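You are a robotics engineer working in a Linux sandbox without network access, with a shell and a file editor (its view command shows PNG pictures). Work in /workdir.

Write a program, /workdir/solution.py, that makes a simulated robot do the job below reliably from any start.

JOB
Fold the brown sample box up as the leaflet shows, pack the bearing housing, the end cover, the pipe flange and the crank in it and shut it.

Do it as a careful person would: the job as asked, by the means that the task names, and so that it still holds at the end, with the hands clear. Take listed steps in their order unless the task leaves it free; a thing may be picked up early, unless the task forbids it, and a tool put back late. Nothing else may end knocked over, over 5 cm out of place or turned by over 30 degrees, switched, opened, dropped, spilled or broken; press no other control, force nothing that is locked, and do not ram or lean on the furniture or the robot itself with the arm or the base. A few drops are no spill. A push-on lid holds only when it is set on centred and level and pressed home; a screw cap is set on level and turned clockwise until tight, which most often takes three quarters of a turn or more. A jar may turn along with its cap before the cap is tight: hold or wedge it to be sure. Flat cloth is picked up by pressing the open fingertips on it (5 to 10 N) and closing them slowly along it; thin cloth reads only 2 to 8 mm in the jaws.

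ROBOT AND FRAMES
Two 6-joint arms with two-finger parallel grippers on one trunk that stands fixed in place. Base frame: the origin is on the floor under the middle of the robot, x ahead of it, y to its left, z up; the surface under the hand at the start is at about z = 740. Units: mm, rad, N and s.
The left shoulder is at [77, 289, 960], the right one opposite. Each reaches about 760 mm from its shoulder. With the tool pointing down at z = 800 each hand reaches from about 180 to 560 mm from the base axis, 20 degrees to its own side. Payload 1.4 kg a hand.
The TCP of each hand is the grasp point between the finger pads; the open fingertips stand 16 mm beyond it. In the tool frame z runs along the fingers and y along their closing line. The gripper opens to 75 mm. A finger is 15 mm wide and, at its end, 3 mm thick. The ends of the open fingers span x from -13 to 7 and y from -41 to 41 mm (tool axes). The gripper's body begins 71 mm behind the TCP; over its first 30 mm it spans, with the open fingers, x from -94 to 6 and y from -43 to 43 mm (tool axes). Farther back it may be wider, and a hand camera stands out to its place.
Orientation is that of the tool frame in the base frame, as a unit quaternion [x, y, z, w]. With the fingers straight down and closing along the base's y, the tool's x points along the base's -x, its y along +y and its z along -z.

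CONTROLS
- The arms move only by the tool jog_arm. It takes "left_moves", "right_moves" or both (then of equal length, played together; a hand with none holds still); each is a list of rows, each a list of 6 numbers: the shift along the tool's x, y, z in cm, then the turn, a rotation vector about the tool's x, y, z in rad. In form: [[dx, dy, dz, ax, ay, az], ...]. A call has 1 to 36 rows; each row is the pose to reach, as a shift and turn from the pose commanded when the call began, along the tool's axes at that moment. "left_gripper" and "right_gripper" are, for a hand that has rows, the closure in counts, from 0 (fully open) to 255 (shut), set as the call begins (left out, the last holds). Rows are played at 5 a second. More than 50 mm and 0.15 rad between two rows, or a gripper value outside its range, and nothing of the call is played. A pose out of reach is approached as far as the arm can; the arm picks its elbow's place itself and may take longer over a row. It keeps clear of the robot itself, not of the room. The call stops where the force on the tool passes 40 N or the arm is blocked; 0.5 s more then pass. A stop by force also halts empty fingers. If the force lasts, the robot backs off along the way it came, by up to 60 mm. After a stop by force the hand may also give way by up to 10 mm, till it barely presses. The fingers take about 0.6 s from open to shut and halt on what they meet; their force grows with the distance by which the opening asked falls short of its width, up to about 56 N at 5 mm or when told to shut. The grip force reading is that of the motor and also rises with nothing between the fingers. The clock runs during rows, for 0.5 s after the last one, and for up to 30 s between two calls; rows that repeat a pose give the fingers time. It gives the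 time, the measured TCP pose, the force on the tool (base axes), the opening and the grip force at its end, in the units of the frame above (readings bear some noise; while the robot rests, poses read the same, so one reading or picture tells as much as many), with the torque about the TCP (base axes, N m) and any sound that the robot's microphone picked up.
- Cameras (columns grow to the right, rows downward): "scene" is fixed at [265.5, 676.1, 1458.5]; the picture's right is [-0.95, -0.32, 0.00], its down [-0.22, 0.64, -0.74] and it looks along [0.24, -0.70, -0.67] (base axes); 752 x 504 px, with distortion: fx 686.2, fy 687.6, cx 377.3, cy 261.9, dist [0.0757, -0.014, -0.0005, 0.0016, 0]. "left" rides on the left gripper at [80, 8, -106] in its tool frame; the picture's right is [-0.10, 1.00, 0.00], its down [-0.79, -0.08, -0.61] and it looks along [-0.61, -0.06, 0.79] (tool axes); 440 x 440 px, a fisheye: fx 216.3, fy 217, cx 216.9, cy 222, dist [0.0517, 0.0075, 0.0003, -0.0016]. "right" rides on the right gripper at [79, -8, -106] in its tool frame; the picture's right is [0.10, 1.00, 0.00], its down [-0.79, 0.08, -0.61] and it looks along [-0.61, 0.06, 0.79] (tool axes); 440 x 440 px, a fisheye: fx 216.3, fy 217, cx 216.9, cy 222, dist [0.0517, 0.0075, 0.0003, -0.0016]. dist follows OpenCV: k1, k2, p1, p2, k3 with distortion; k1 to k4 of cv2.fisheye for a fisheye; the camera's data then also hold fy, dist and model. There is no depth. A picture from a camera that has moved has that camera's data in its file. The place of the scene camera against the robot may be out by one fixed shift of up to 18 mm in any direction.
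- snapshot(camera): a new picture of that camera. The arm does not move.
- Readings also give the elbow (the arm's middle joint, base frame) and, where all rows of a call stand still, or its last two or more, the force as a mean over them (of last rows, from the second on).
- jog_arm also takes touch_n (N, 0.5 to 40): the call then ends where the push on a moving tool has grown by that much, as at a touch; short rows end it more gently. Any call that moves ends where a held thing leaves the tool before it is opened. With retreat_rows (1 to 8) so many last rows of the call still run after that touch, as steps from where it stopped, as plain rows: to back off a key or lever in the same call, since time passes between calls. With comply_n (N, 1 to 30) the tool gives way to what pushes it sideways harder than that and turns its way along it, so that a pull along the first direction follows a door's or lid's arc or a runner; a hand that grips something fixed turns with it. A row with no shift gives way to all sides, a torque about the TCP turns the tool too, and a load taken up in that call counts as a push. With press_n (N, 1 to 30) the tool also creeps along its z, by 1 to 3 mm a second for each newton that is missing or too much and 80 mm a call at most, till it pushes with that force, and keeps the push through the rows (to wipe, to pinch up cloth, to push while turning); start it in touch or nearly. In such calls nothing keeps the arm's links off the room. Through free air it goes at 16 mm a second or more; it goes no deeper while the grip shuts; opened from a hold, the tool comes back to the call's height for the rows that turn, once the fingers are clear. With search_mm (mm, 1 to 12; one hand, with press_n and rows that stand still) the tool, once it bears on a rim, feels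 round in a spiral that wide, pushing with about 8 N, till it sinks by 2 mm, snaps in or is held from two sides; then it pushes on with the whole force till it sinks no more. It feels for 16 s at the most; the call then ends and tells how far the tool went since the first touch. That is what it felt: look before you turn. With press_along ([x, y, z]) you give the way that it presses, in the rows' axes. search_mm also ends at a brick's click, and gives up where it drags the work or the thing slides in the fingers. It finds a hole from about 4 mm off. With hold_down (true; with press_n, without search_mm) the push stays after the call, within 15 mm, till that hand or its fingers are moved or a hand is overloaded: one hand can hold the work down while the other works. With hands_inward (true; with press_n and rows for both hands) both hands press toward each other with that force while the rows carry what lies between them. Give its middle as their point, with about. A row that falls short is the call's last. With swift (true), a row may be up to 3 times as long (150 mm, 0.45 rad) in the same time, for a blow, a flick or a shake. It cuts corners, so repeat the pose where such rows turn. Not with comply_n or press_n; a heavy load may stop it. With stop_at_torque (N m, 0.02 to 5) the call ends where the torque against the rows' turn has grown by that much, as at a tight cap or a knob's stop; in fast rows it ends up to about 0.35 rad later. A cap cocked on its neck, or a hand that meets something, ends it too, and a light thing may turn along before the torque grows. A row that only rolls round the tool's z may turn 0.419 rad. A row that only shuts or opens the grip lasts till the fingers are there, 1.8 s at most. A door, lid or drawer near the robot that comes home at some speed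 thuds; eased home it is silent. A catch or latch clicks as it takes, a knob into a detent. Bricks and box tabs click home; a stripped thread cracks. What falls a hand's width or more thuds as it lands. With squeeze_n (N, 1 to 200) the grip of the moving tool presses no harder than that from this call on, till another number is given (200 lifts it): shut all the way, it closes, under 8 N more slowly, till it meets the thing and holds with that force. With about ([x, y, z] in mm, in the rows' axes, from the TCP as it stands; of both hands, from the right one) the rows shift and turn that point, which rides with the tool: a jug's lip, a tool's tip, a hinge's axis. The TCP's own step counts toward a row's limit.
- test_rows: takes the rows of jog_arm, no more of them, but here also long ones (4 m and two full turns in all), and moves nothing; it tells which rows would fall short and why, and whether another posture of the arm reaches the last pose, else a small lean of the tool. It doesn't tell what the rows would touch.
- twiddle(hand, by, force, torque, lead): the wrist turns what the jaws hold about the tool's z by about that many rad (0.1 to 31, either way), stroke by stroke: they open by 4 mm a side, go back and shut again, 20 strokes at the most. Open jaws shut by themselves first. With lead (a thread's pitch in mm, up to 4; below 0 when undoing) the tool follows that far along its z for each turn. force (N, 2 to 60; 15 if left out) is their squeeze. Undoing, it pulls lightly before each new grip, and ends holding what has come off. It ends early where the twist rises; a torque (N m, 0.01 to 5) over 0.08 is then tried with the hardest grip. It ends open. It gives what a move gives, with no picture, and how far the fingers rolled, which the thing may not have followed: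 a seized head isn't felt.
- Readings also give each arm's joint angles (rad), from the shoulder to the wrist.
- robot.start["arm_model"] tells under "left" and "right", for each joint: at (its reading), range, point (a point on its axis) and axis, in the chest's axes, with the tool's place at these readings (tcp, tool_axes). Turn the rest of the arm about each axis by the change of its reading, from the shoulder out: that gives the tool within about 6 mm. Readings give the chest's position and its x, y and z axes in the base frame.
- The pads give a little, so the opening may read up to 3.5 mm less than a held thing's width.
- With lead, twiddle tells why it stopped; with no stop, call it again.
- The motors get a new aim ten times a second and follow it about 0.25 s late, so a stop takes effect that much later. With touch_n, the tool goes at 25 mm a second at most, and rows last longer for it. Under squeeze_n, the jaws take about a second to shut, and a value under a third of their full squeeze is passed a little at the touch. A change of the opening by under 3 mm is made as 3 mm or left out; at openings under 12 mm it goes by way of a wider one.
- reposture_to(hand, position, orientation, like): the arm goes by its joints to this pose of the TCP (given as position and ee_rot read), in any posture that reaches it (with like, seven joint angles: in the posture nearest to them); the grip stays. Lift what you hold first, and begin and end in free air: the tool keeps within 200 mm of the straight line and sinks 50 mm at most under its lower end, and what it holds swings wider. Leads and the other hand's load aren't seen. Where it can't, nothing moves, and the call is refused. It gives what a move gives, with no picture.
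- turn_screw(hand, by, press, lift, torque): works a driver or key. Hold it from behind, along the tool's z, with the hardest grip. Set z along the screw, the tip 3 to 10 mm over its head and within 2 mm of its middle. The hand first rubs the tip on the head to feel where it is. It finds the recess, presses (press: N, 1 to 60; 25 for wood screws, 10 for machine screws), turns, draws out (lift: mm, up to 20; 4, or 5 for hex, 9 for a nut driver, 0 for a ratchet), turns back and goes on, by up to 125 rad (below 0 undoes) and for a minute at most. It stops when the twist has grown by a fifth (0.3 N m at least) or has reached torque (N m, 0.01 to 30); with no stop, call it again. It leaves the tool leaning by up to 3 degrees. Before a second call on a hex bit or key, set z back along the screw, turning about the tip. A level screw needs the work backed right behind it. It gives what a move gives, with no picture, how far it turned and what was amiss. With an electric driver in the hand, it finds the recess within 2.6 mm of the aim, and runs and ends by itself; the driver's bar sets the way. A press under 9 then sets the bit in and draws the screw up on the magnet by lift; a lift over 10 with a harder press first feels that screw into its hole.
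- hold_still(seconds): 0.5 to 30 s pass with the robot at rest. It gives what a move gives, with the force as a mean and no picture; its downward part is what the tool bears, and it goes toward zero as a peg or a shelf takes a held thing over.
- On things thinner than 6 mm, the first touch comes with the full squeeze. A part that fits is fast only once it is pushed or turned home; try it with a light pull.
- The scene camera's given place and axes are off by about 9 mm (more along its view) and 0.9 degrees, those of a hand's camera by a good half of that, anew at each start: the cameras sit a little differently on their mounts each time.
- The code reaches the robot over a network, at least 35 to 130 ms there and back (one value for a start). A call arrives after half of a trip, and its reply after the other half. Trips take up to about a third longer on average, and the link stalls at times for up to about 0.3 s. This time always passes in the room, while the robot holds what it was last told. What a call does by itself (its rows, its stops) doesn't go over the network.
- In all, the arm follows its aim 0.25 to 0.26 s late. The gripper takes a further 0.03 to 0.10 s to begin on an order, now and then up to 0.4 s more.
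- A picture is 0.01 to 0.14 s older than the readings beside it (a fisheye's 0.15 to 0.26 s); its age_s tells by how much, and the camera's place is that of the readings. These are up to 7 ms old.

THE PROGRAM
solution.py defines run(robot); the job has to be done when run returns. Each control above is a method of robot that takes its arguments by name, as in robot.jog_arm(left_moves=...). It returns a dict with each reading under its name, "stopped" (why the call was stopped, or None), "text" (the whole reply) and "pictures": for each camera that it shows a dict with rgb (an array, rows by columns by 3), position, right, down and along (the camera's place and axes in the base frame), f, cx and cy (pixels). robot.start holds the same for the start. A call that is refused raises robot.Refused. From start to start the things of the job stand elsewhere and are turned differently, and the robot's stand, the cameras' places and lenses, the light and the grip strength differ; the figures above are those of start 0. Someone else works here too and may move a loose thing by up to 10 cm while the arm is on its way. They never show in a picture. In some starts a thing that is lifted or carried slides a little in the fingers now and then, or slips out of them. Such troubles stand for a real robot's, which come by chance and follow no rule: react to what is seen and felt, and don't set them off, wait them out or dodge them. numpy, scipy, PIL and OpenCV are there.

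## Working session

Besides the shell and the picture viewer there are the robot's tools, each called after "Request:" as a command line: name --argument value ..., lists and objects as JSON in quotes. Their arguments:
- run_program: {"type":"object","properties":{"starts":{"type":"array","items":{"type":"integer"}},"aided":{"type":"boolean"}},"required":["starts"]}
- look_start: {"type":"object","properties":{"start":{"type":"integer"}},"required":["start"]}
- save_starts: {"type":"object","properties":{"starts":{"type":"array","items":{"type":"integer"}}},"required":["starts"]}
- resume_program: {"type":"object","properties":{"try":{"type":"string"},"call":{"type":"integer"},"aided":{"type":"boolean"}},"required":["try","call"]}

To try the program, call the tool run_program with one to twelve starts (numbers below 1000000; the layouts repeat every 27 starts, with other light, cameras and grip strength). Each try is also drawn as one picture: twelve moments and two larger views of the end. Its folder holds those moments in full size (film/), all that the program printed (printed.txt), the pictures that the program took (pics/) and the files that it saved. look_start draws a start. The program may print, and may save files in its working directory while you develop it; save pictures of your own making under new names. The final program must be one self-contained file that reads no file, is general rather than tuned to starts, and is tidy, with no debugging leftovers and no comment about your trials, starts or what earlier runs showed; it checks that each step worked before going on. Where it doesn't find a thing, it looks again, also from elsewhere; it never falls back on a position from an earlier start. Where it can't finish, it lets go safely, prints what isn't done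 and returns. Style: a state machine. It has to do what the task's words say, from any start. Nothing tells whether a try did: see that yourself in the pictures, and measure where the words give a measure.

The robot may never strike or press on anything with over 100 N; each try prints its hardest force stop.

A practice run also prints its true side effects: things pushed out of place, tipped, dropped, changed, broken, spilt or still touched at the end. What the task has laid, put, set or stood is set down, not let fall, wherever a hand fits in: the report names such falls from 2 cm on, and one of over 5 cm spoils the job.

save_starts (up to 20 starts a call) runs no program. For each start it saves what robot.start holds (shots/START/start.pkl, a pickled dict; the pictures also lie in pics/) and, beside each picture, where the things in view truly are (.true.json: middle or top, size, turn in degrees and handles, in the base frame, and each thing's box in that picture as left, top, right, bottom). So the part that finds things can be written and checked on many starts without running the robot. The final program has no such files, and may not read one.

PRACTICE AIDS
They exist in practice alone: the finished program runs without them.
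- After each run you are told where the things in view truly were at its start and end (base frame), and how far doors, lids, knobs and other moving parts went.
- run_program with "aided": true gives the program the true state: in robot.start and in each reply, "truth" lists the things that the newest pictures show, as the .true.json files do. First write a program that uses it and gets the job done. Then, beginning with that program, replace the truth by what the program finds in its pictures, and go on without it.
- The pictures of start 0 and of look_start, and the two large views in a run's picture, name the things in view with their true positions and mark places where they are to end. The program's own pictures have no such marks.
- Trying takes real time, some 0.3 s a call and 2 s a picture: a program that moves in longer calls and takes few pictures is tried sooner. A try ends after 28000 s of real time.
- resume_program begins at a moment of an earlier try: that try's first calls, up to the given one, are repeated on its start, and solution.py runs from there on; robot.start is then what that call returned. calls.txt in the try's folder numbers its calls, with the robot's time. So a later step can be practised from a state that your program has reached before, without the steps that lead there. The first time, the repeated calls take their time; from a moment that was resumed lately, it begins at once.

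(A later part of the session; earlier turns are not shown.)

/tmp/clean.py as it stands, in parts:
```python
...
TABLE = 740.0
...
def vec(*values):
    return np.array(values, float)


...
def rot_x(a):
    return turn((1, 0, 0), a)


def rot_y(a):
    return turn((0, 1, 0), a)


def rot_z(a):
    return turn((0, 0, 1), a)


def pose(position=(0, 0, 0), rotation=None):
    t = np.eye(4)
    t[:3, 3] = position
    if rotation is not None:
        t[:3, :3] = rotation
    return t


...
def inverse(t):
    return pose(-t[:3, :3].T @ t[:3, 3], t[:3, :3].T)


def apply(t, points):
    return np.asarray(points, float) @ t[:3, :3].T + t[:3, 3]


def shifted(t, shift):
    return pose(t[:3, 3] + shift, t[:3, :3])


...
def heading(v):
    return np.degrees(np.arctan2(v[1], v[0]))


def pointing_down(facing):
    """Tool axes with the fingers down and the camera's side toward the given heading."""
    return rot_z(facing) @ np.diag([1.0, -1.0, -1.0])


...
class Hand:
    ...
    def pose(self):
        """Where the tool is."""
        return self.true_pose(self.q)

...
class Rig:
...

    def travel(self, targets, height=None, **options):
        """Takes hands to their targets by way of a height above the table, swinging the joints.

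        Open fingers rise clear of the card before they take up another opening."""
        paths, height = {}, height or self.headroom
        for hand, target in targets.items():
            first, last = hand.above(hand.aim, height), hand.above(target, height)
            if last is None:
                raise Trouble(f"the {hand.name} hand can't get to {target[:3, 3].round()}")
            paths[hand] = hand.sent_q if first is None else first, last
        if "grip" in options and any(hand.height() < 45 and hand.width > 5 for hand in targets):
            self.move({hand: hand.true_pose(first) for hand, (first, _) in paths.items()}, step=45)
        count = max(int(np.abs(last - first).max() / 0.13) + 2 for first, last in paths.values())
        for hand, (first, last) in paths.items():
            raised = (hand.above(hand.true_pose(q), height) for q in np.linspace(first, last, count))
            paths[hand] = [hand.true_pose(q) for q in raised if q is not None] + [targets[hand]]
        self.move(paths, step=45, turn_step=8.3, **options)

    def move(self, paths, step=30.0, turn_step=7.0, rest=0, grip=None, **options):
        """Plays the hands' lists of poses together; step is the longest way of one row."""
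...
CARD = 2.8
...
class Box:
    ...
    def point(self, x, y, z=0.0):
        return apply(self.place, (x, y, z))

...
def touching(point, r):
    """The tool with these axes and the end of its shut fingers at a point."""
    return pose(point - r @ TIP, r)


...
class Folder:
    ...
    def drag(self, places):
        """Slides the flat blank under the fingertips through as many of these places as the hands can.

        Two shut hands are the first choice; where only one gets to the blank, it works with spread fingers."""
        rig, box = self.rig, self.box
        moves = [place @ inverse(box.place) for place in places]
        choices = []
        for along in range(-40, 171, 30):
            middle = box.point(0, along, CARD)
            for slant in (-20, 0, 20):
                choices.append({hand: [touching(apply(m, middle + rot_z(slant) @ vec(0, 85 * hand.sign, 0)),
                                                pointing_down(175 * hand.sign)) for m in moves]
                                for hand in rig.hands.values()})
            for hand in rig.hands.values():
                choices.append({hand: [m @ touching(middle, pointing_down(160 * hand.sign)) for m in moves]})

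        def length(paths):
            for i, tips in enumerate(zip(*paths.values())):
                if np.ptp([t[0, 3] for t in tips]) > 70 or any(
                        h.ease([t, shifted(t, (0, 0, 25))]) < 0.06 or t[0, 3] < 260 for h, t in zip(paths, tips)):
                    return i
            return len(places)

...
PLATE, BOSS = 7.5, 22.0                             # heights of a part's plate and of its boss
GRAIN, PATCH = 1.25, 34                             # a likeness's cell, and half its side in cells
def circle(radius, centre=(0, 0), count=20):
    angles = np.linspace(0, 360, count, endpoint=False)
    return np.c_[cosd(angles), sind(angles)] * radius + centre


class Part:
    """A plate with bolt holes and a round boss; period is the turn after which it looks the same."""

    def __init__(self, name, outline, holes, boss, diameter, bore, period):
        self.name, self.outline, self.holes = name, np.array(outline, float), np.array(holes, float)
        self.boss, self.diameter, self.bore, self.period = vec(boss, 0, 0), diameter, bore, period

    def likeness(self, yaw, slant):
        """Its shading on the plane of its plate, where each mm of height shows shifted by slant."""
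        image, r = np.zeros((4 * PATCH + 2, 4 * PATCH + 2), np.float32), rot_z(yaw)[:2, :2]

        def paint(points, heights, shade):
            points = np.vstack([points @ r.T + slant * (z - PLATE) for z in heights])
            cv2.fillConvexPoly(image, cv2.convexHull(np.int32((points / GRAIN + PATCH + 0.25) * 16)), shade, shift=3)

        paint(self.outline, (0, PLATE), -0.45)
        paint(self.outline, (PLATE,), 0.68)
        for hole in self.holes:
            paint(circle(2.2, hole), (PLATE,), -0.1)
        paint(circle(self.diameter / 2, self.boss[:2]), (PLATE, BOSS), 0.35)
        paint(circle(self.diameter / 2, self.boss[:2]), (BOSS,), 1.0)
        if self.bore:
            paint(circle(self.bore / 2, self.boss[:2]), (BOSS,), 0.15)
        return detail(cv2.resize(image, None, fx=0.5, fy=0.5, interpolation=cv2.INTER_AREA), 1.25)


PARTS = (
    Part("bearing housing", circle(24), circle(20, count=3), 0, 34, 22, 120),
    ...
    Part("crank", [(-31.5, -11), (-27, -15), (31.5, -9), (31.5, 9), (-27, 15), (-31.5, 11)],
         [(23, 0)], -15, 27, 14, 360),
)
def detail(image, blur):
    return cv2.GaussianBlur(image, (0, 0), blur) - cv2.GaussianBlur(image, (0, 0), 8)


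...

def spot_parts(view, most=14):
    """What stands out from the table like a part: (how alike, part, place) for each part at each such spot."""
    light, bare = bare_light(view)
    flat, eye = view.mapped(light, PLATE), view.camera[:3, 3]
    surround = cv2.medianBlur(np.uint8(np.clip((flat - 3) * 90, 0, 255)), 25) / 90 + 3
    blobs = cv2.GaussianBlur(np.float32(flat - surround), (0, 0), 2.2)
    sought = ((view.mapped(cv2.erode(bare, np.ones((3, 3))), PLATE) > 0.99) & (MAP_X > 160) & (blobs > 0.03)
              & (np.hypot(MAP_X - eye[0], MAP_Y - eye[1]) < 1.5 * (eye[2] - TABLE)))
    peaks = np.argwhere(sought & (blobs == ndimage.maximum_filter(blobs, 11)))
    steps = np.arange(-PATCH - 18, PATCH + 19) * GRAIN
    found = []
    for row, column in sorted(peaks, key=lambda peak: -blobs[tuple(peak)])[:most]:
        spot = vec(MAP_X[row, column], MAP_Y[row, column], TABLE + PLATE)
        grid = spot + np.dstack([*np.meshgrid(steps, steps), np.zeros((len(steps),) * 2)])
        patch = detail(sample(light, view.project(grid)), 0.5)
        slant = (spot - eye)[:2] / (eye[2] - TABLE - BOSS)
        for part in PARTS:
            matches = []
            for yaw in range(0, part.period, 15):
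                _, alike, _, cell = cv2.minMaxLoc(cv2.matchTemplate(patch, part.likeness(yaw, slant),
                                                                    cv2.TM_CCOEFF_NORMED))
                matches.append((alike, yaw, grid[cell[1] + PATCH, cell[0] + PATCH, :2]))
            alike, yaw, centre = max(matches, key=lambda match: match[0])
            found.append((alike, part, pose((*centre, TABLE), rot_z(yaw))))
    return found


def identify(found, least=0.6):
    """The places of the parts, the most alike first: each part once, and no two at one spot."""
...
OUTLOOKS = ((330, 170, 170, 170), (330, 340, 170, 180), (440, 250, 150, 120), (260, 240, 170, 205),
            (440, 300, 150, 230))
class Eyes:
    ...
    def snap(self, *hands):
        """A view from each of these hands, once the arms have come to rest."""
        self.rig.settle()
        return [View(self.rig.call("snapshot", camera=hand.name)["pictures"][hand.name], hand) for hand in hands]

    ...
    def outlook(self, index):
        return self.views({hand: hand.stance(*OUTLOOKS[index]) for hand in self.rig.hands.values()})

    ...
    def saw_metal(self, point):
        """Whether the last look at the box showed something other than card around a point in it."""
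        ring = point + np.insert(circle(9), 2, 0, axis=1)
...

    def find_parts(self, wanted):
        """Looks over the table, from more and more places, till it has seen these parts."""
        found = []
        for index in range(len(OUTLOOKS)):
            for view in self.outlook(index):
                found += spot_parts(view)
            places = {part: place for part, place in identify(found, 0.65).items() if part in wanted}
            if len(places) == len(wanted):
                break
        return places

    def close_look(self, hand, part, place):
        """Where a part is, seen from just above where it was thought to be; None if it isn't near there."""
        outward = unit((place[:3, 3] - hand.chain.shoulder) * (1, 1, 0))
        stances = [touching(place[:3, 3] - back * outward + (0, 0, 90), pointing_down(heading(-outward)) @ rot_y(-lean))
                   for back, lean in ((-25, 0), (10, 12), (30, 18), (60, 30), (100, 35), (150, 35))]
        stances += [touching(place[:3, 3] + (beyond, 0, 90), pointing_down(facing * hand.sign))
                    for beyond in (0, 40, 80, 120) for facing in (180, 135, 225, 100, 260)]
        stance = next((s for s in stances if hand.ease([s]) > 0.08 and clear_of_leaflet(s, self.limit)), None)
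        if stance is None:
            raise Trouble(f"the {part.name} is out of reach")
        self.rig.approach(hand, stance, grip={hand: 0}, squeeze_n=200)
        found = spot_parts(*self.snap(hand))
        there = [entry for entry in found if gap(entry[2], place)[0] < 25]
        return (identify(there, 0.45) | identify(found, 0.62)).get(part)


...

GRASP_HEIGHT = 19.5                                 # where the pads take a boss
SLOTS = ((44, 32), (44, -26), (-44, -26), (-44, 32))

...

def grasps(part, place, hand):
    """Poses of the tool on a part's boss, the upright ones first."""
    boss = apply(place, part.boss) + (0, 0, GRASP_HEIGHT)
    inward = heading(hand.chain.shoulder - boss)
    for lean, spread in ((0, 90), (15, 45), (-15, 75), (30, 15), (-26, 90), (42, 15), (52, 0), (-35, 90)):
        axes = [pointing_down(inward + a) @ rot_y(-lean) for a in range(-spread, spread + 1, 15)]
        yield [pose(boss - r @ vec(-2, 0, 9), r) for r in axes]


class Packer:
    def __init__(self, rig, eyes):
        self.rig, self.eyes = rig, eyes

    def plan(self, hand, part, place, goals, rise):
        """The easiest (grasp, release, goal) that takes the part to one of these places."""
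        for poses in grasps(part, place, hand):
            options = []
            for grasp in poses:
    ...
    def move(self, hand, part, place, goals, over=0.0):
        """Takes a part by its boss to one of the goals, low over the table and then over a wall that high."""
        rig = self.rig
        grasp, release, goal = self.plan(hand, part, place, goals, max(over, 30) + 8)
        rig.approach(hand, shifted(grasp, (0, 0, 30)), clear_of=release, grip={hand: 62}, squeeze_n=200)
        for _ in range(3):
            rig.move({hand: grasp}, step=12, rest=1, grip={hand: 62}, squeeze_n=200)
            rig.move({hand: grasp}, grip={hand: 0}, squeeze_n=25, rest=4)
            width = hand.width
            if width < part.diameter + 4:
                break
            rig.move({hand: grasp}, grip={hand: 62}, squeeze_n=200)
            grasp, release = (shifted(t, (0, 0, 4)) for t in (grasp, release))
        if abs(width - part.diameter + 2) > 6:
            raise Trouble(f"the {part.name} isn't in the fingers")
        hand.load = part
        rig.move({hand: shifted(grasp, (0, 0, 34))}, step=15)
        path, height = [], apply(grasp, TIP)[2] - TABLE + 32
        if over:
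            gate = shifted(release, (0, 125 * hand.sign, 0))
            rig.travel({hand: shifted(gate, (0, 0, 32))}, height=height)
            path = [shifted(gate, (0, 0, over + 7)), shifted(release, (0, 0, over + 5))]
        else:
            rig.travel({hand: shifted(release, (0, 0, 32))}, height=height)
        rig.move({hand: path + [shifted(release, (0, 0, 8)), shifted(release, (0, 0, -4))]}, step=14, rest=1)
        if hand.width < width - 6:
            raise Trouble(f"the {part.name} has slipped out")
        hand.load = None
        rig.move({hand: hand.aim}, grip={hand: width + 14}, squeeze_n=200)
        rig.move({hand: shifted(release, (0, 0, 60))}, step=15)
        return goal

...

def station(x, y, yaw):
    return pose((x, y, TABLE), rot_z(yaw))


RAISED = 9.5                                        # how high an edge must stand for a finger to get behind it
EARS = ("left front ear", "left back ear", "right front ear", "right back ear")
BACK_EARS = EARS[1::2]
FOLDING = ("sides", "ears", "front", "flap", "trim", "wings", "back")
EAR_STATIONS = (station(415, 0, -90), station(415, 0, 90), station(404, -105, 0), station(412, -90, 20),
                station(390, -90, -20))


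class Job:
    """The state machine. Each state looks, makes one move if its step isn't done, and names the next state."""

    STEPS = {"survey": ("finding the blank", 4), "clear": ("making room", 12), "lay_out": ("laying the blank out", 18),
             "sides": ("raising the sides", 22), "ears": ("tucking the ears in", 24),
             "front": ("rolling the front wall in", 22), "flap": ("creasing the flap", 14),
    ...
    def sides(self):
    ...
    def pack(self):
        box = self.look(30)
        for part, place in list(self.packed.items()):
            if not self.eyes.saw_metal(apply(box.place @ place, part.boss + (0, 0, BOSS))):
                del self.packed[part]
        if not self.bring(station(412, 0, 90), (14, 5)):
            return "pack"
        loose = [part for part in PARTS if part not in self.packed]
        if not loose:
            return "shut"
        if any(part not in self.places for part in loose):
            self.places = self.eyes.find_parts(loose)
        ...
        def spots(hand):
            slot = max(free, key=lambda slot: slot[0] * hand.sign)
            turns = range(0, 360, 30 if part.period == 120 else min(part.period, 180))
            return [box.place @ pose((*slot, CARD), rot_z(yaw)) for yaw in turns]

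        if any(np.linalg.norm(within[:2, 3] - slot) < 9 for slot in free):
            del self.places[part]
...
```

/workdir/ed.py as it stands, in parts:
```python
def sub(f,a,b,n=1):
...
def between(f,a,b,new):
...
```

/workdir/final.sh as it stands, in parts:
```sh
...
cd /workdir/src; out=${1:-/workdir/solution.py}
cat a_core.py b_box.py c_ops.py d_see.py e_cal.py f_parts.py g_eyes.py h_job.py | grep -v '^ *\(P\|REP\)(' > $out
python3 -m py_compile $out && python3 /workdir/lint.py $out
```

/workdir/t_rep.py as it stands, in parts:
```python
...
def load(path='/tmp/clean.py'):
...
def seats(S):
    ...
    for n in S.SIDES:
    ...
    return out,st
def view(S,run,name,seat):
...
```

View /workdir/v/a.png

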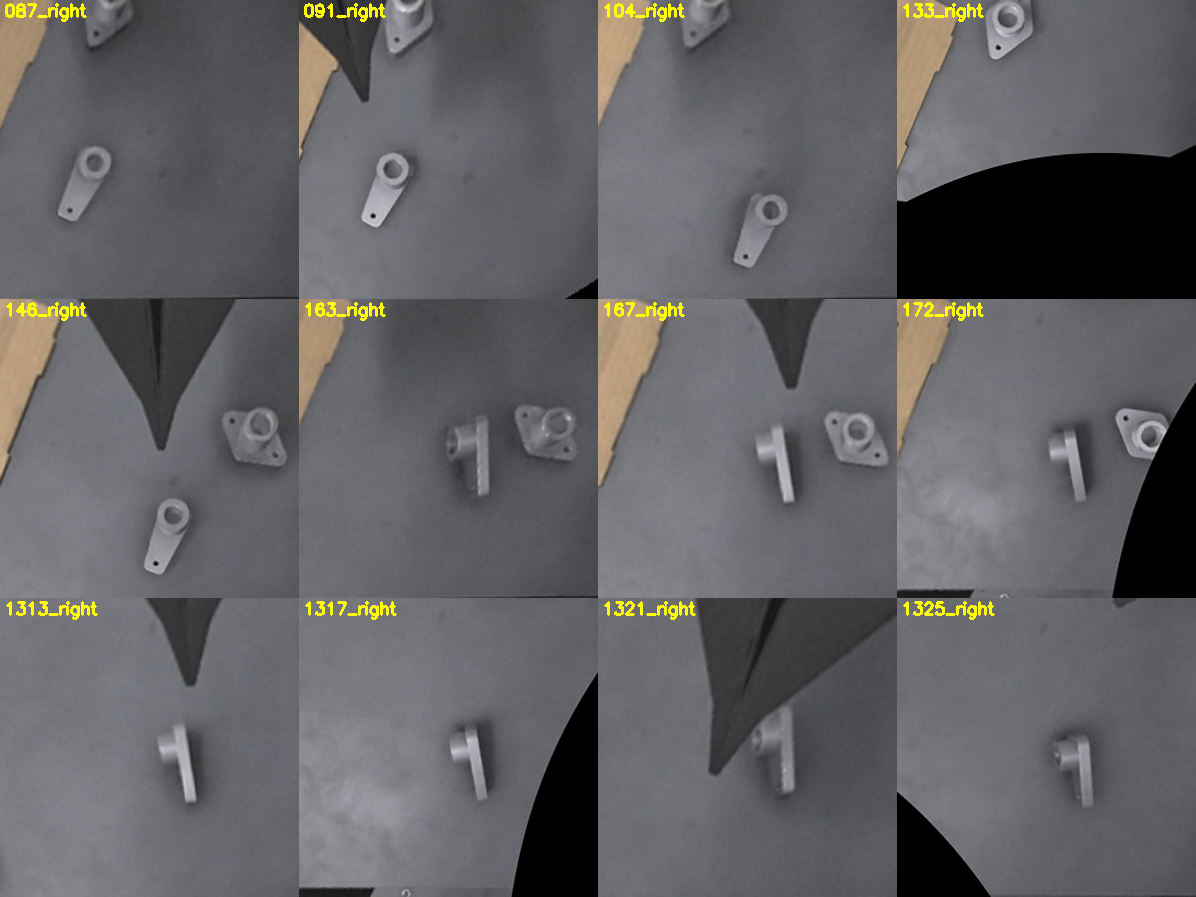

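```bash
cd /workdir && cat > /tmp/e.py <<'EOF'
from ed import *
between('f_parts.py','class Part:','PARTS = (','''def lies_tipped(place):
    return place[2, 2] < 0.5


class Part:
    """A plate with bolt holes and a round boss; period is the turn after which it looks the same.

    A part that can lie on its side has a taper: the slope of the plate's edge that it then rests on."""

    def __init__(self, name, outline, holes, boss, diameter, bore, period, taper=None):
        self.name, self.outline, self.holes = name, np.array(outline, float), np.array(holes, float)
        self.boss, self.diameter, self.bore, self.period = vec(boss, 0, 0), diameter, bore, period
        self.tipped = []
        for side in (1, -1) if taper else ():
            r = rot_y(taper) @ rot_x(90 * side)
            self.tipped.append(pose((0, side * BOSS / 2, -(self.outline @ r[2, :2]).min()), r))

    def handle(self, place):
        """The point of its boss where the pads take it."""
        return apply(place, self.boss + (0, 0, BOSS / 2 if lies_tipped(place) else BOSS - 2.5))

    def likeness(self, attitude, slant):
        """Its shading on the plane of an upright part's plate, where each mm of height shows shifted by slant."""
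        image, boss = np.zeros((4 * PATCH + 2, 4 * PATCH + 2), np.float32), circle(self.diameter / 2, self.boss[:2])

        def paint(points, heights, shade):
            points = apply(attitude, np.vstack([np.insert(points, 2, z, axis=1) for z in heights]))
            points = points[:, :2] + slant * (points[:, 2:] - PLATE)
            cv2.fillConvexPoly(image, cv2.convexHull(np.int32((points / GRAIN + PATCH + 0.25) * 16)), shade, shift=3)

        if lies_tipped(attitude):
            paint(self.outline, (0, PLATE), -0.1)
            paint(boss, (PLATE, BOSS), 0.1)
            paint(boss[(boss - self.boss[:2]) @ attitude[2, :2] > 6], (PLATE, BOSS), 0.9)
            paint(self.outline[self.outline @ attitude[2, :2] > 0], (0, PLATE), 1.0)
        else:
            paint(self.outline, (0, PLATE), -0.45)
            paint(self.outline, (PLATE,), 0.68)
            for hole in self.holes:
                paint(circle(2.2, hole), (PLATE,), -0.1)
            paint(boss, (PLATE, BOSS), 0.35)
            paint(boss, (BOSS,), 1.0)
            if self.bore:
                paint(circle(self.bore / 2, self.boss[:2]), (BOSS,), 0.15)
        return detail(cv2.resize(image, None, fx=0.5, fy=0.5, interpolation=cv2.INTER_AREA), 1.25)


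''')
sub('f_parts.py','[(23, 0)], -15, 27, 14, 360),','[(23, 0)], -15, 27, 14, 360, taper=6),')
sub('f_parts.py','''def spot_parts(view, most=14):
    """What stands out from the table like a part: (how alike, part, place) for each part at each such spot."""''',
'''def spot_parts(view, tipped=False, most=14):
    """What stands out from the table like a part: (how alike, part, place) for each part at each such spot.

    With tipped, it also looks for parts that lie on their sides."""''')
between('f_parts.py','''            matches = []
''','''    return found''','''            matches = []
            for rest, yaw in itertools.product([np.eye(4)] + part.tipped * tipped, range(0, part.period, 15)):
                attitude = pose(rotation=rot_z(yaw)) @ rest
                scores = cv2.matchTemplate(patch, part.likeness(attitude, slant), cv2.TM_CCOEFF_NORMED)
                _, alike, _, cell = cv2.minMaxLoc(scores)
                matches.append((alike, part, shifted(attitude, (*grid[cell[1] + PATCH, cell[0] + PATCH, :2], TABLE))))
            found.append(max(matches, key=lambda match: match[0]))
''')
between('g_eyes.py','    def find_parts(','    def close_look(','''    def find_parts(self, wanted):
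        """Looks over the table, from more and more places, till it has seen these parts; one may have tipped over."""
        views, found = [], []
        for index in range(len(OUTLOOKS) + 1):
            last = index == len(OUTLOOKS)
            fresh = views if last else self.outlook(index)
            found += [entry for view in fresh for entry in spot_parts(view, tipped=last)]
            places = {part: place for part, place in identify(found, 0.65).items() if part in wanted}
            if len(places) == len(wanted):
                break
            views = views + fresh
        return places

''')
sub('g_eyes.py','found = spot_parts(*self.snap(hand))','found = spot_parts(*self.snap(hand), tipped=lies_tipped(place))')
sub('h_job.py','''GRASP_HEIGHT = 19.5                                 # where the pads take a boss
''','')
between('h_job.py','def grasps(','class Packer','''def station(x, y, yaw):
    return pose((x, y, TABLE), rot_z(yaw))


def grasps(part, place, hand):
    """Poses of the tool on a part's boss, the upright ones first. A tipped part is taken by the boss's two ends."""
    boss = part.handle(place)
    inward = heading(hand.chain.shoulder - boss)
    for lean, spread in ((0, 90), (15, 45), (-15, 75), (30, 15), (-26, 90), (42, 15), (52, 0), (-35, 90)):
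        facings = inward + np.arange(-spread, spread + 1, 15)
        if lies_tipped(place):
            facings = heading(place[:, 0]) + vec(0, 180)
        axes = [pointing_down(facing) @ rot_y(-lean) for facing in facings]
        yield [pose(boss - r @ vec(-2, 0, 9), r) for r in axes]


''')
sub('h_job.py','''def station(x, y, yaw):
    return pose((x, y, TABLE), rot_z(yaw))


RAISED''','RAISED')
sub('h_job.py','''        grasp, release, goal = self.plan(hand, part, place, goals, max(over, 30) + 8)
''','''        rest = inverse(station(*apply(place, (0, 0, BOSS / 2))[:2], heading(place[:, 0]))) @ place
        grasp, release, goal = self.plan(hand, part, place, [goal @ rest for goal in goals], max(over, 30) + 8)
        size = BOSS if lies_tipped(place) else part.diameter
''')
sub('h_job.py','if width < part.diameter + 4:','if width < size + 4:')
sub('h_job.py','if abs(width - part.diameter + 2) > 6:','if abs(width - size + 2) > 6:')
sub('h_job.py','rig.travel({hand: shifted(gate, (0, 0, 32))}, height=height)','rig.travel({hand: shifted(gate, (0, 0, 32))}, height=height, step=18)')
sub('h_job.py','rig.travel({hand: shifted(release, (0, 0, 32))}, height=height)','rig.travel({hand: shifted(release, (0, 0, 32))}, height=height, step=18)')
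sub('a_core.py','def travel(self, targets, height=None, **options):','def travel(self, targets, height=None, step=45.0, **options):')
sub('a_core.py','for hand, (first, _) in paths.items()}, step=45)','for hand, (first, _) in paths.items()}, step=step)')
sub('a_core.py','self.move(paths, step=45, turn_step=8.3, **options)','self.move(paths, step=step, turn_step=8.3, **options)')
sub('h_job.py','self.eyes.saw_metal(apply(box.place @ place, part.boss + (0, 0, BOSS)))','self.eyes.saw_metal(part.handle(box.place @ place))')
sub('h_job.py','''            turns = range(0, 360, 30 if part.period == 120 else min(part.period, 180))
''','''            turns = range(0, 360, 30 if part.period == 120 else min(part.period, 180))
            if lies_tipped(within):
                turns = (-30, 30, 150, 210)
''')
between('c_ops.py','        for along in range(-40, 171, 30):','        def length(paths):','''        for aside, along in itertools.product((0, -70, 70), range(-40, 171, 30)):
            middle = box.point(aside, along, CARD)
            for slant in (-20, 0, 20):
                tips = {hand: middle + rot_z(slant) @ vec(0, 85 * hand.sign, 0) for hand in rig.hands.values()}
                if all(abs(apply(inverse(box.place), tip)[0]) < 88 for tip in tips.values()):
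                    choices.append({hand: [touching(apply(m, tip), pointing_down(175 * hand.sign)) for m in moves]
                                    for hand, tip in tips.items()})
            for hand in () if aside else rig.hands.values():
                choices.append({hand: [m @ touching(middle, pointing_down(160 * hand.sign)) for m in moves]})

''')
EOF
PYTHONPATH=/workdir python3 /tmp/e.py && ./final.sh /tmp/clean.py && python3 - <<'EOF'
from t_rep import *
import os
S=load();seat,st=seats(S);run='084_start247'
names=sorted([f[:-4] for f in os.listdir(f'runs/{run}/pics') if f.endswith('.png')],key=lambda n:int(n.split('_')[0]))
for n in ['146_right','163_right','167_right','172_right','176_right','181_right']+names[-12:]:
    v=view(S,run,n,seat)
    print(n,[(round(a,2),p.name[:5],tuple(int(x) for x in pl[:2,3]),round(S.heading(pl[:,0])),round(pl[2,1])) for a,p,pl in sorted(S.spot_parts(v,True),key=lambda e:-e[0]) if p.name=='crank'][:3])
EOF
for d in runs/07[5-8]* runs/082*; do grep -h "limit" $d/dbg.txt | grep "cal (" | tail -1 | awk -v d=${d##*start} '{printf "%d:%s ", d%27, $NF}'; done | tr ' ' '\n' | sort -n | tr '\n' ' '
```

```text
undefined set()
unused globals [] []
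1989 lines
146_right [(0.75, 'crank', (313, -323), 165, 0), (0.6, 'crank', (254, -432), 90, 1), (0.6, 'crank', (401, -617), -165, 1)]
163_right [(0.77, 'crank', (377, -334), 180, 1), (0.63, 'crank', (256, 21), -90, -1), (0.58, 'crank', (260, -290), 90, 1)]
167_right [(0.78, 'crank', (372, -343), -165, 1), (0.62, 'crank', (257, -549), 90, 1), (0.59, 'crank', (195, -223), -60, -1)]
172_right [(0.71, 'crank', (379, -337), -165, 1), (0.64, 'crank', (192, -206), -30, 1), (0.59, 'crank', (174, -68), -45, -1)]
176_right [(0.71, 'crank', (375, -341), 180, 1), (0.61, 'crank', (251, -258), 90, 1), (0.59, 'crank', (250, -226), 90, 1)]
181_right [(0.76, 'crank', (370, -340), 180, 1), (0.63, 'crank', (268, -501), 90, 1), (0.6, 'crank', (381, -611), -15, -1)]
1304_left [(0.56, 'crank', (272, 97), 90, 1), (0.49, 'crank', (406, 20), -135, 1), (0.47, 'crank', (220, 67), -135, -1)]
1305_right [(0.78, 'crank', (375, -334), 180, 1), (0.61, 'crank', (235, -108), -45, -1), (0.58, 'crank', (263, -176), -90, -1)]
1308_left [(0.62, 'crank', (185, 55), -120, -1), (0.59, 'crank', (265, 318), -90, -1), (0.54, 'crank', (477, -80), -30, -1)]
1309_right [(0.78, 'crank', (377, -334), 180, 1), (0.6, 'crank', (258, -180), -90, -1), (0.57, 'crank', (260, -290), 90, 1)]
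1312_left [(0.62, 'crank', (269, 521), -90, -1), (0.58, 'crank', (275, 94), 90, 1), (0.54, 'crank', (269, 481), 90, 1)]
1313_right [(0.77, 'crank', (372, -343), -165, 1), (0.6, 'crank', (456, -51), 45, 0), (0.6, 'crank', (257, -529), 90, 1)]
1316_left [(0.58, 'crank', (188, 44), 45, 1), (0.58, 'crank', (204, 179), 30, -1), (0.55, 'crank', (453, 7), -75, -1)]
1317_right [(0.71, 'crank', (379, -337), -165, 1), (0.64, 'crank', (198, -207), -30, 1), (0.57, 'crank', (441, -52), 75, 1)]
1320_left [(0.6, 'crank', (268, 82), 90, 1), (0.6, 'crank', (178, 230), 90, 1), (0.58, 'crank', (264, 251), 90, 1)]
1321_right [(0.69, 'crank', (376, -341), 180, 1), (0.61, 'crank', (250, -182), -90, -1), (0.61, 'crank', (251, -257), 90, 1)]
1324_left [(0.59, 'crank', (284, 334), -90, -1), (0.57, 'crank', (280, 470), -90, -1), (0.51, 'crank', (284, 298), 90, 1)]
1325_right [(0.76, 'crank', (370, -340), 180, 1), (0.63, 'crank', (268, -501), 90, 1), (0.59, 'crank', (362, -610), -15, -1)]
0:708.0 1:648.0 2:728.0 4:764.0 4:768.0 5:724.0 6:772.0 7:684.0 7:684.0 7:692.0 8:692.0 9:756.0 10:656.0 10:660.0 10:664.0 12:800.0 12:800.0 13:800.0 13:800.0 14:708.0 14:716.0 15:696.0 15:700.0 16:800.0 16:800.0 16:800.0 16:800.0 17:768.0 17:768.0 18:668.0 18:672.0 19:776.0 19:780.0 19:784.0 19:784.0 20:748.0 20:748.0 21:800.0 21:800.0 21:800.0 22:796.0 23:696.0 25:704.0 26:716.0 
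```

```bash
cd /workdir; wc -l src/*.py; cat final.sh all.sh; cat src/a_core.py
```

```text
   417 src/a_core.py
   101 src/b_box.py
   504 src/c_ops.py
   284 src/d_see.py
     1 src/e0.py
     2 src/e1.py
     4 src/e2.py
    42 src/e_cal.py
   122 src/f_parts.py
   138 src/g_eyes.py
   407 src/h_job.py
    21 src/x_cal.py
   136 src/x_dev.py
    64 src/x_lib.py
  2243 total
#!/bin/bash
# builds the clean program into $1 (default solution.py)
cd /workdir/src; out=${1:-/workdir/solution.py}
cat a_core.py b_box.py c_ops.py d_see.py e_cal.py f_parts.py g_eyes.py h_job.py | grep -v '^ *\(P\|REP\)(' > $out
python3 -m py_compile $out && python3 /workdir/lint.py $out
#!/bin/bash
# usage: all.sh 'python lines'
cd /workdir; echo "$1" > src/e0.py; ./mk.sh a_core.py b_box.py c_ops.py d_see.py e_cal.py f_parts.py g_eyes.py h_job.py x_dev.py e0.py
"""Folds the brown sample box as its leaflet shows, packs four parts in it and shuts it.

Lengths are in mm; angles are in degrees unless they belong to a joint. Poses are 4x4 matrices.
"""
import itertools
import re
from collections import Counter

import cv2
import numpy as np
from scipy import ndimage, optimize
from scipy.spatial.transform import Rotation

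SIDES = ("left", "right")
STIFFNESS = np.array([80.0, 80, 80, 10, 10, 10])    # N m/rad, from the shoulder to the wrist
ELBOW, STRETCHED = 2, 0.47                          # any straighter, the elbow's friction reads as a large force
TIP = np.array([0.0, 0, 16])                        # the end of the shut fingers, in the tool's frame
WRIST = np.array([-44.0, 0, -167])                  # where the last two joints' axes meet
BODY = np.array([(x, y, -86.0) for x in (-94, 6) for y in (-43, 43)])    # the corners of the gripper's body
CAMERA = np.array([80.0, 0, -106])
TRUNK_X, TRUNK_Z = 184.0, 915.0                     # the hands keep beyond or above the beam that the arms stand on
SPAN = 75.0                                         # the widest opening
TABLE = 740.0


class Trouble(Exception):
    """A step did not work out."""


class Stopped(Trouble):
    """The robot ended a move by itself."""


# ---------------------------------------------------------------- geometry

def vec(*values):
    return np.array(values, float)


def unit(v):
    v = np.asarray(v, float)
    return v / np.linalg.norm(v, axis=-1, keepdims=True)


def sind(a):
    return np.sin(np.radians(a))


def cosd(a):
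    return np.cos(np.radians(a))


def wrap(a, period=360.0):
    return (a + period / 2) % period - period / 2


def exp_rot(v):
    return cv2.Rodrigues(np.asarray(v, float))[0]


def log_rot(r):
    w = vec(r[2, 1] - r[1, 2], r[0, 2] - r[2, 0], r[1, 0] - r[0, 1]) / 2
    s, c = np.linalg.norm(w), (np.trace(r) - 1) / 2
    if c < -0.99:
        return Rotation.from_matrix(r).as_rotvec()
    return w * (np.arctan2(s, c) / s if s > 1e-9 else 1.0)


def turn(axis, degrees):
    return exp_rot(unit(axis) * np.radians(degrees))


def rot_x(a):
    return turn((1, 0, 0), a)


def rot_y(a):
    return turn((0, 1, 0), a)


def rot_z(a):
    return turn((0, 0, 1), a)


def pose(position=(0, 0, 0), rotation=None):
    t = np.eye(4)
    t[:3, 3] = position
    if rotation is not None:
        t[:3, :3] = rotation
    return t


def nudge(x):
    """The pose of a shift (mm) and a rotation vector (degrees)."""
    return pose(x[:3], exp_rot(np.radians(x[3:6])))


def inverse(t):
    return pose(-t[:3, :3].T @ t[:3, 3], t[:3, :3].T)


def apply(t, points):
    return np.asarray(points, float) @ t[:3, :3].T + t[:3, 3]


def shifted(t, shift):
    return pose(t[:3, 3] + shift, t[:3, :3])


def orthonormal(r):
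    u, _, v = np.linalg.svd(r)
    return u @ v


def blend(a, b, s):
    r = a[:3, :3] @ exp_rot(s * log_rot(a[:3, :3].T @ b[:3, :3]))
    return pose(a[:3, 3] + s * (b[:3, 3] - a[:3, 3]), r)


def gap(a, b):
    """Distance (mm) and angle (degrees) between two poses."""
    return (np.linalg.norm(a[:3, 3] - b[:3, 3]),
            np.degrees(np.linalg.norm(log_rot(a[:3, :3].T @ b[:3, :3]))))


def heading(v):
    return np.degrees(np.arctan2(v[1], v[0]))


def pointing_down(facing):
    """Tool axes with the fingers down and the camera's side toward the given heading."""
    return rot_z(facing) @ np.diag([1.0, -1.0, -1.0])


def clearance(a, b):
    """The room between the bodies of two grippers, seen from above."""
    first, second = apply(a, BODY)[:, :2], apply(b, BODY)[:, :2]
    axes = unit([t[:2, i] * sign for t in (a, b) for i in (0, 1) for sign in (1, -1)]).T
    return ((first @ axes).min(axis=0) - (second @ axes).max(axis=0)).max()


# ---------------------------------------------------------------- arms

class Chain:
    """The nominal kinematics of one arm."""

    def __init__(self, model, chest):
        used = [i for i, axis in enumerate(model["axis"]) if np.any(axis)]
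        self.used = used
        self.at = np.array(model["at"])[used]
        self.low, self.high = np.array(model["range"])[used].T
        self.axes = unit(np.array(model["axis"])[used])
        self.points = np.array(model["point"])[used] + chest
        self.tool = pose(np.add(model["tcp"], chest), orthonormal(np.transpose(model["tool_axes"])))
        self.shoulder = self.points[0]

    def frames(self, q):
        """The tool's pose with each joint's axis and a point on it."""
        r, t = np.eye(3), np.zeros(3)
        axes, points = np.empty((6, 3)), np.empty((6, 3))
        for i in range(6):
            axes[i], points[i] = r @ self.axes[i], r @ self.points[i] + t
            r = r @ exp_rot(self.axes[i] * (q[i] - self.at[i]))
            t = points[i] - r @ self.points[i]
        return pose(t, r) @ self.tool, axes, points

    def forward(self, q):
        return self.frames(q)[0]

    def jacobian(self, q):
        tool, axes, points = self.frames(q)
        return tool, np.vstack([np.cross(axes, tool[:3, 3] - points).T, axes.T])

    def guess(self, target):
        """Rough joint angles for a pose with the fingers more or less down."""
        def bearings(tool):
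            wrist = apply(tool, WRIST) - self.shoulder
            return heading(wrist), wrap(heading(tool[:3, 0]) - heading(-wrist))
        q = self.at.copy()
        q[1:5] = 0.7, 1.4, 1.0, np.pi / 2
        swing, roll = np.radians(np.subtract(bearings(target), bearings(self.tool)))
        q[0] += swing * np.sign(self.axes[0, 2])
        q[5] += roll * np.sign(self.axes[5, 2])
        return q

    def solve(self, target, seed):
        """Joint angles for a pose, near the seed and regardless of limits; None if too far."""
        q = np.array(seed, float)
        for _ in range(40):
            tool, jac = self.jacobian(q)
            error = np.r_[target[:3, 3] - tool[:3, 3], 200 * log_rot(target[:3, :3] @ tool[:3, :3].T)]
            if np.abs(error).max() < 0.02:
                return q
            jac[3:] *= 200
            step = np.linalg.solve(jac.T @ jac + 4 * np.eye(6), jac.T @ error)
            q += step * min(1.0, 0.5 / np.abs(step).max())
        return None

    def margin(self, q):
        return -1.0 if q is None else float(np.minimum(q - self.low, self.high - q).min())


class Hand:
    """One arm: its readings, what it was last told, and how far its readings are off."""

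    def __init__(self, name, start):
        self.name = name
        self.sign = 1 if name == "left" else -1
        self.chain = Chain(start["arm_model"][name], np.array(start["chest position"]))
        self.offsets = np.zeros(6)
        self.shift = np.zeros(3)
        self.mount = np.eye(4)
        self.backlash = np.zeros(6)
        self.closure = 0
        self.load = None
        self.q = None
        self.travel = np.zeros(6)
        self.read(start)
        self.sent, self.sent_q = self.reading.copy(), self.q.copy()

    def read(self, reply):
        name = self.name
        self.reading = pose(reply[name + "_position"], Rotation.from_quat(reply[name + "_ee_rot"]).as_matrix())
        q = np.array(reply[name + "_joint angles"])[self.chain.used]
        if self.q is not None:
            self.travel = np.clip(self.travel + (q - self.q) / 0.004, -1, 1)
        self.q = q
        self.width = reply[name + "_gripper_width"]

    def true_pose(self, q):
        return shifted(self.chain.forward(q + self.offsets), self.shift)

    @property
    def pose(self):
        """Where the tool is."""
        return self.true_pose(self.q)

    @property
    def aim(self):
        """Where the tool would be if nothing held it back."""
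        return self.true_pose(self.sent_q)

    def joints_for(self, target, seed=None):
        seed = self.chain.guess(target) if seed is None else seed + self.offsets
        q = self.chain.solve(shifted(target, -self.shift), seed)
        return None if q is None else q - self.offsets

    def ease(self, targets):
        """How far (rad) the arm stays from its limits at all of these poses; less if the trunk is close."""
        least = np.inf
        for target in targets:
            q = self.joints_for(target)
            if q is None:
                return -1.0
            x, _, z = apply(self.chain.forward(q), [*BODY, CAMERA]).T
            room = np.maximum(x - TRUNK_X + (0, 0, 0, 0, 15), z - TRUNK_Z - (15, 15, 15, 15, 0)).min()
            least = min(least, self.chain.margin(q), q[ELBOW] - STRETCHED, room / 50)
        return least

    def above(self, target, height):
        """Joint angles for the fingertips over a pose, as near to a height above the table as the arm gets.

        Where the arm would be stretched there, it draws back."""
        inward = unit((self.chain.shoulder - target[:3, 3]) * (1, 1, 0))
        for rise in [*np.arange(TABLE + height - apply(target, TIP)[2], 0, -10), 0]:
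            for back in range(0, 51, 5):
                q = self.joints_for(shifted(target, back * inward + (0, 0, rise)))
                if q is not None and q[ELBOW] > STRETCHED + 0.08:
                    break
            if self.chain.margin(q) > 0.02:
                return q
        return None

    def height(self):
        """How far the fingertips are above the table."""
        return apply(self.pose, TIP)[2] - TABLE

    def stance(self, x, y, height, facing=180.0, about_x=0.0, about_y=0.0):
        """A pose by its fingertips' place and its camera's heading; the right hand mirrors the left."""
        r = rot_x(self.sign * about_x) @ rot_y(about_y) @ pointing_down(self.sign * facing)
        return pose(vec(x, self.sign * y, TABLE + height) - r @ TIP, r)

    def lever(self, q, point):
        """Joint torques (N m) for each newton that a point of the tool exerts."""
        tool, axes, points = self.chain.frames(q + self.offsets)
        return np.cross(axes, apply(tool, point) - points) / 1000

    def pressing(self, target, force, point=TIP):
        """The aim that makes the soft joints exert a force while the tool is at the target."""
        q = self.joints_for(target)
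        if q is None:
            raise Trouble(f"the {self.name} hand can't reach {target[:3, 3].round()}")
        return self.true_pose(q + self.lever(q, point) @ force / STIFFNESS)


class Rig:
    """Moves the hands through true poses."""

    def __init__(self, robot):
        self.robot = robot
        self.hands = {name: Hand(name, robot.start) for name in SIDES}
        self.left, self.right = self.hands["left"], self.hands["right"]
        self.headroom = 100.0
        self.adrift = False
        self.clicks = 0

    def call(self, control, **arguments):
        """Uses a control and takes its readings. A stop makes the robot drop both hands' aims."""
        reply = getattr(self.robot, control)(**arguments)
        for hand in self.hands.values() if "clock" in reply else ():
            hand.read(reply)
        self.clicks += str(reply.get("heard")).count("click")
        if reply.get("stopped"):
            self.drop_aims(self.hands.values())
            raise Stopped(reply["stopped"])
        return reply

    def drop_aims(self, hands):
        for hand in hands:
            hand.sent, hand.sent_q = hand.reading.copy(), hand.q.copy()
        self.adrift = True

    def other(self, hand):
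        return self.right if hand is self.left else self.left

    def anchor(self):
        """Gives each hand an absolute aim in free air, from which the relative moves can be reckoned again."""
        for hand in self.hands.values():
            target = hand.chain.forward(hand.sent_q)
            self.call("reposture_to", hand=hand.name, position=target[:3, 3].tolist(),
                      orientation=Rotation.from_matrix(target[:3, :3]).as_quat().tolist())
            hand.sent = target
        self.adrift = False

    def settle(self):
        """Lets the arms come to rest in free air, and anchors them if they end up far from their aims."""
        self.call("hold_still", seconds=0.8)
        if any(np.greater(gap(hand.reading, hand.sent), (12, 2.5)).any() for hand in self.hands.values()):
            P('   RESYNC', [gap(hand.reading, hand.sent) for hand in self.hands.values()])
            self.anchor()
            self.call("hold_still", seconds=0.8)

    def approach(self, hand, target, clear_of=None, **options):
        """Takes a hand to its work while the other one makes room for it, or for a later pose of it."""
        other, targets = self.other(hand), {hand: target}
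        room = float(np.clip(other.sign * (target if clear_of is None else clear_of)[1, 3] + 340, 200, 450))
        if other.sign * other.aim[1, 3] < room - 10:
            targets[other] = other.stance(310, room, 160)
        self.travel(targets, **options)

    def rise(self, hand, height):
        q = hand.above(hand.aim, height)
        if q is not None:
            self.move({hand: hand.true_pose(q)}, step=20)

    def travel(self, targets, height=None, step=45.0, **options):
        """Takes hands to their targets by way of a height above the table, swinging the joints.

        Open fingers rise clear of the card before they take up another opening."""
        paths, height = {}, height or self.headroom
        for hand, target in targets.items():
            first, last = hand.above(hand.aim, height), hand.above(target, height)
            if last is None:
                raise Trouble(f"the {hand.name} hand can't get to {target[:3, 3].round()}")
            paths[hand] = hand.sent_q if first is None else first, last
        if "grip" in options and any(hand.height() < 45 and hand.width > 5 for hand in targets):
            self.move({hand: hand.true_pose(first) for hand, (first, _) in paths.items()}, step=step)
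        count = max(int(np.abs(last - first).max() / 0.13) + 2 for first, last in paths.values())
        for hand, (first, last) in paths.items():
            raised = (hand.above(hand.true_pose(q), height) for q in np.linspace(first, last, count))
            paths[hand] = [hand.true_pose(q) for q in raised if q is not None] + [targets[hand]]
        self.move(paths, step=step, turn_step=8.3, **options)

    def move(self, paths, step=30.0, turn_step=7.0, rest=0, grip=None, **options):
        """Plays the hands' lists of poses together; step is the longest way of one row."""
        paths = {h: [h.aim] + ([p] if isinstance(p, np.ndarray) else list(p)) for h, p in paths.items()}
        count = max(map(len, paths.values()))
        paths = {h: p + p[-1:] * (count - len(p)) for h, p in paths.items()}
        rows = {h: [h.sent_q] for h in paths}
        for i in range(1, count):
            spans = np.array([gap(p[i - 1], p[i]) for p in paths.values()]) / (step, turn_step)
            parts = int(np.ceil(spans.max() - 1e-2))
            for hand, path in paths.items():
                for k in range(1, parts + 1):
                    target = blend(path[i - 1], path[i], k / parts)
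                    q = hand.joints_for(target, rows[hand][-1])
                    if hand.chain.margin(q) < 0.005:
                        raise Trouble(f"the {hand.name} hand can't reach {target[:3, 3].round()}")
                    rows[hand].append(q)
        rows = {h: (r[1:] or r) + r[-1:] * rest for h, r in rows.items()}
        for hand, opening in (grip or {}).items():
            hand.closure = int(np.clip(round(255 * (1 - opening / SPAN)), 0, 255))
        for first in range(0, max(map(len, rows.values())), 36):
            self.play({h: r[first:first + 36] for h, r in rows.items()}, options)

    def play(self, rows, options):
        """One call's worth of rows. Where card merely leaves the fingers, the hands take up their ways again."""
        arguments = dict(options)
        for hand, joints in rows.items():
            steps = [inverse(hand.sent) @ hand.chain.forward(q) for q in joints]
            arguments[hand.name + "_moves"] = [np.r_[s[:3, 3] / 10, log_rot(s[:3, :3])].tolist() for s in steps]
            arguments[hand.name + "_gripper"] = hand.closure
        ways = {hand: [hand.sent_q] for hand in self.hands.values()} | rows
        try:
            reply = self.call("jog_arm", **arguments)
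        except Stopped as stop:
            if "left the tool" not in str(stop) or any(hand.load for hand in rows):
                raise
            row = int(re.search(r"row (\d+)|$", str(stop))[1] or 1)
            remaining = {h: [h.true_pose(q) for q in way[row - 1:] or way] for h, way in ways.items()}
            return self.move(remaining, step=20, **options)
        short = next((reply[key] for key in reply if "out of reach" in key), None)
        if short:
            self.drop_aims(rows)
            raise Trouble(short)
        for hand, joints in rows.items():
            hand.sent, hand.sent_q = hand.chain.forward(joints[-1]), joints[-1]
```

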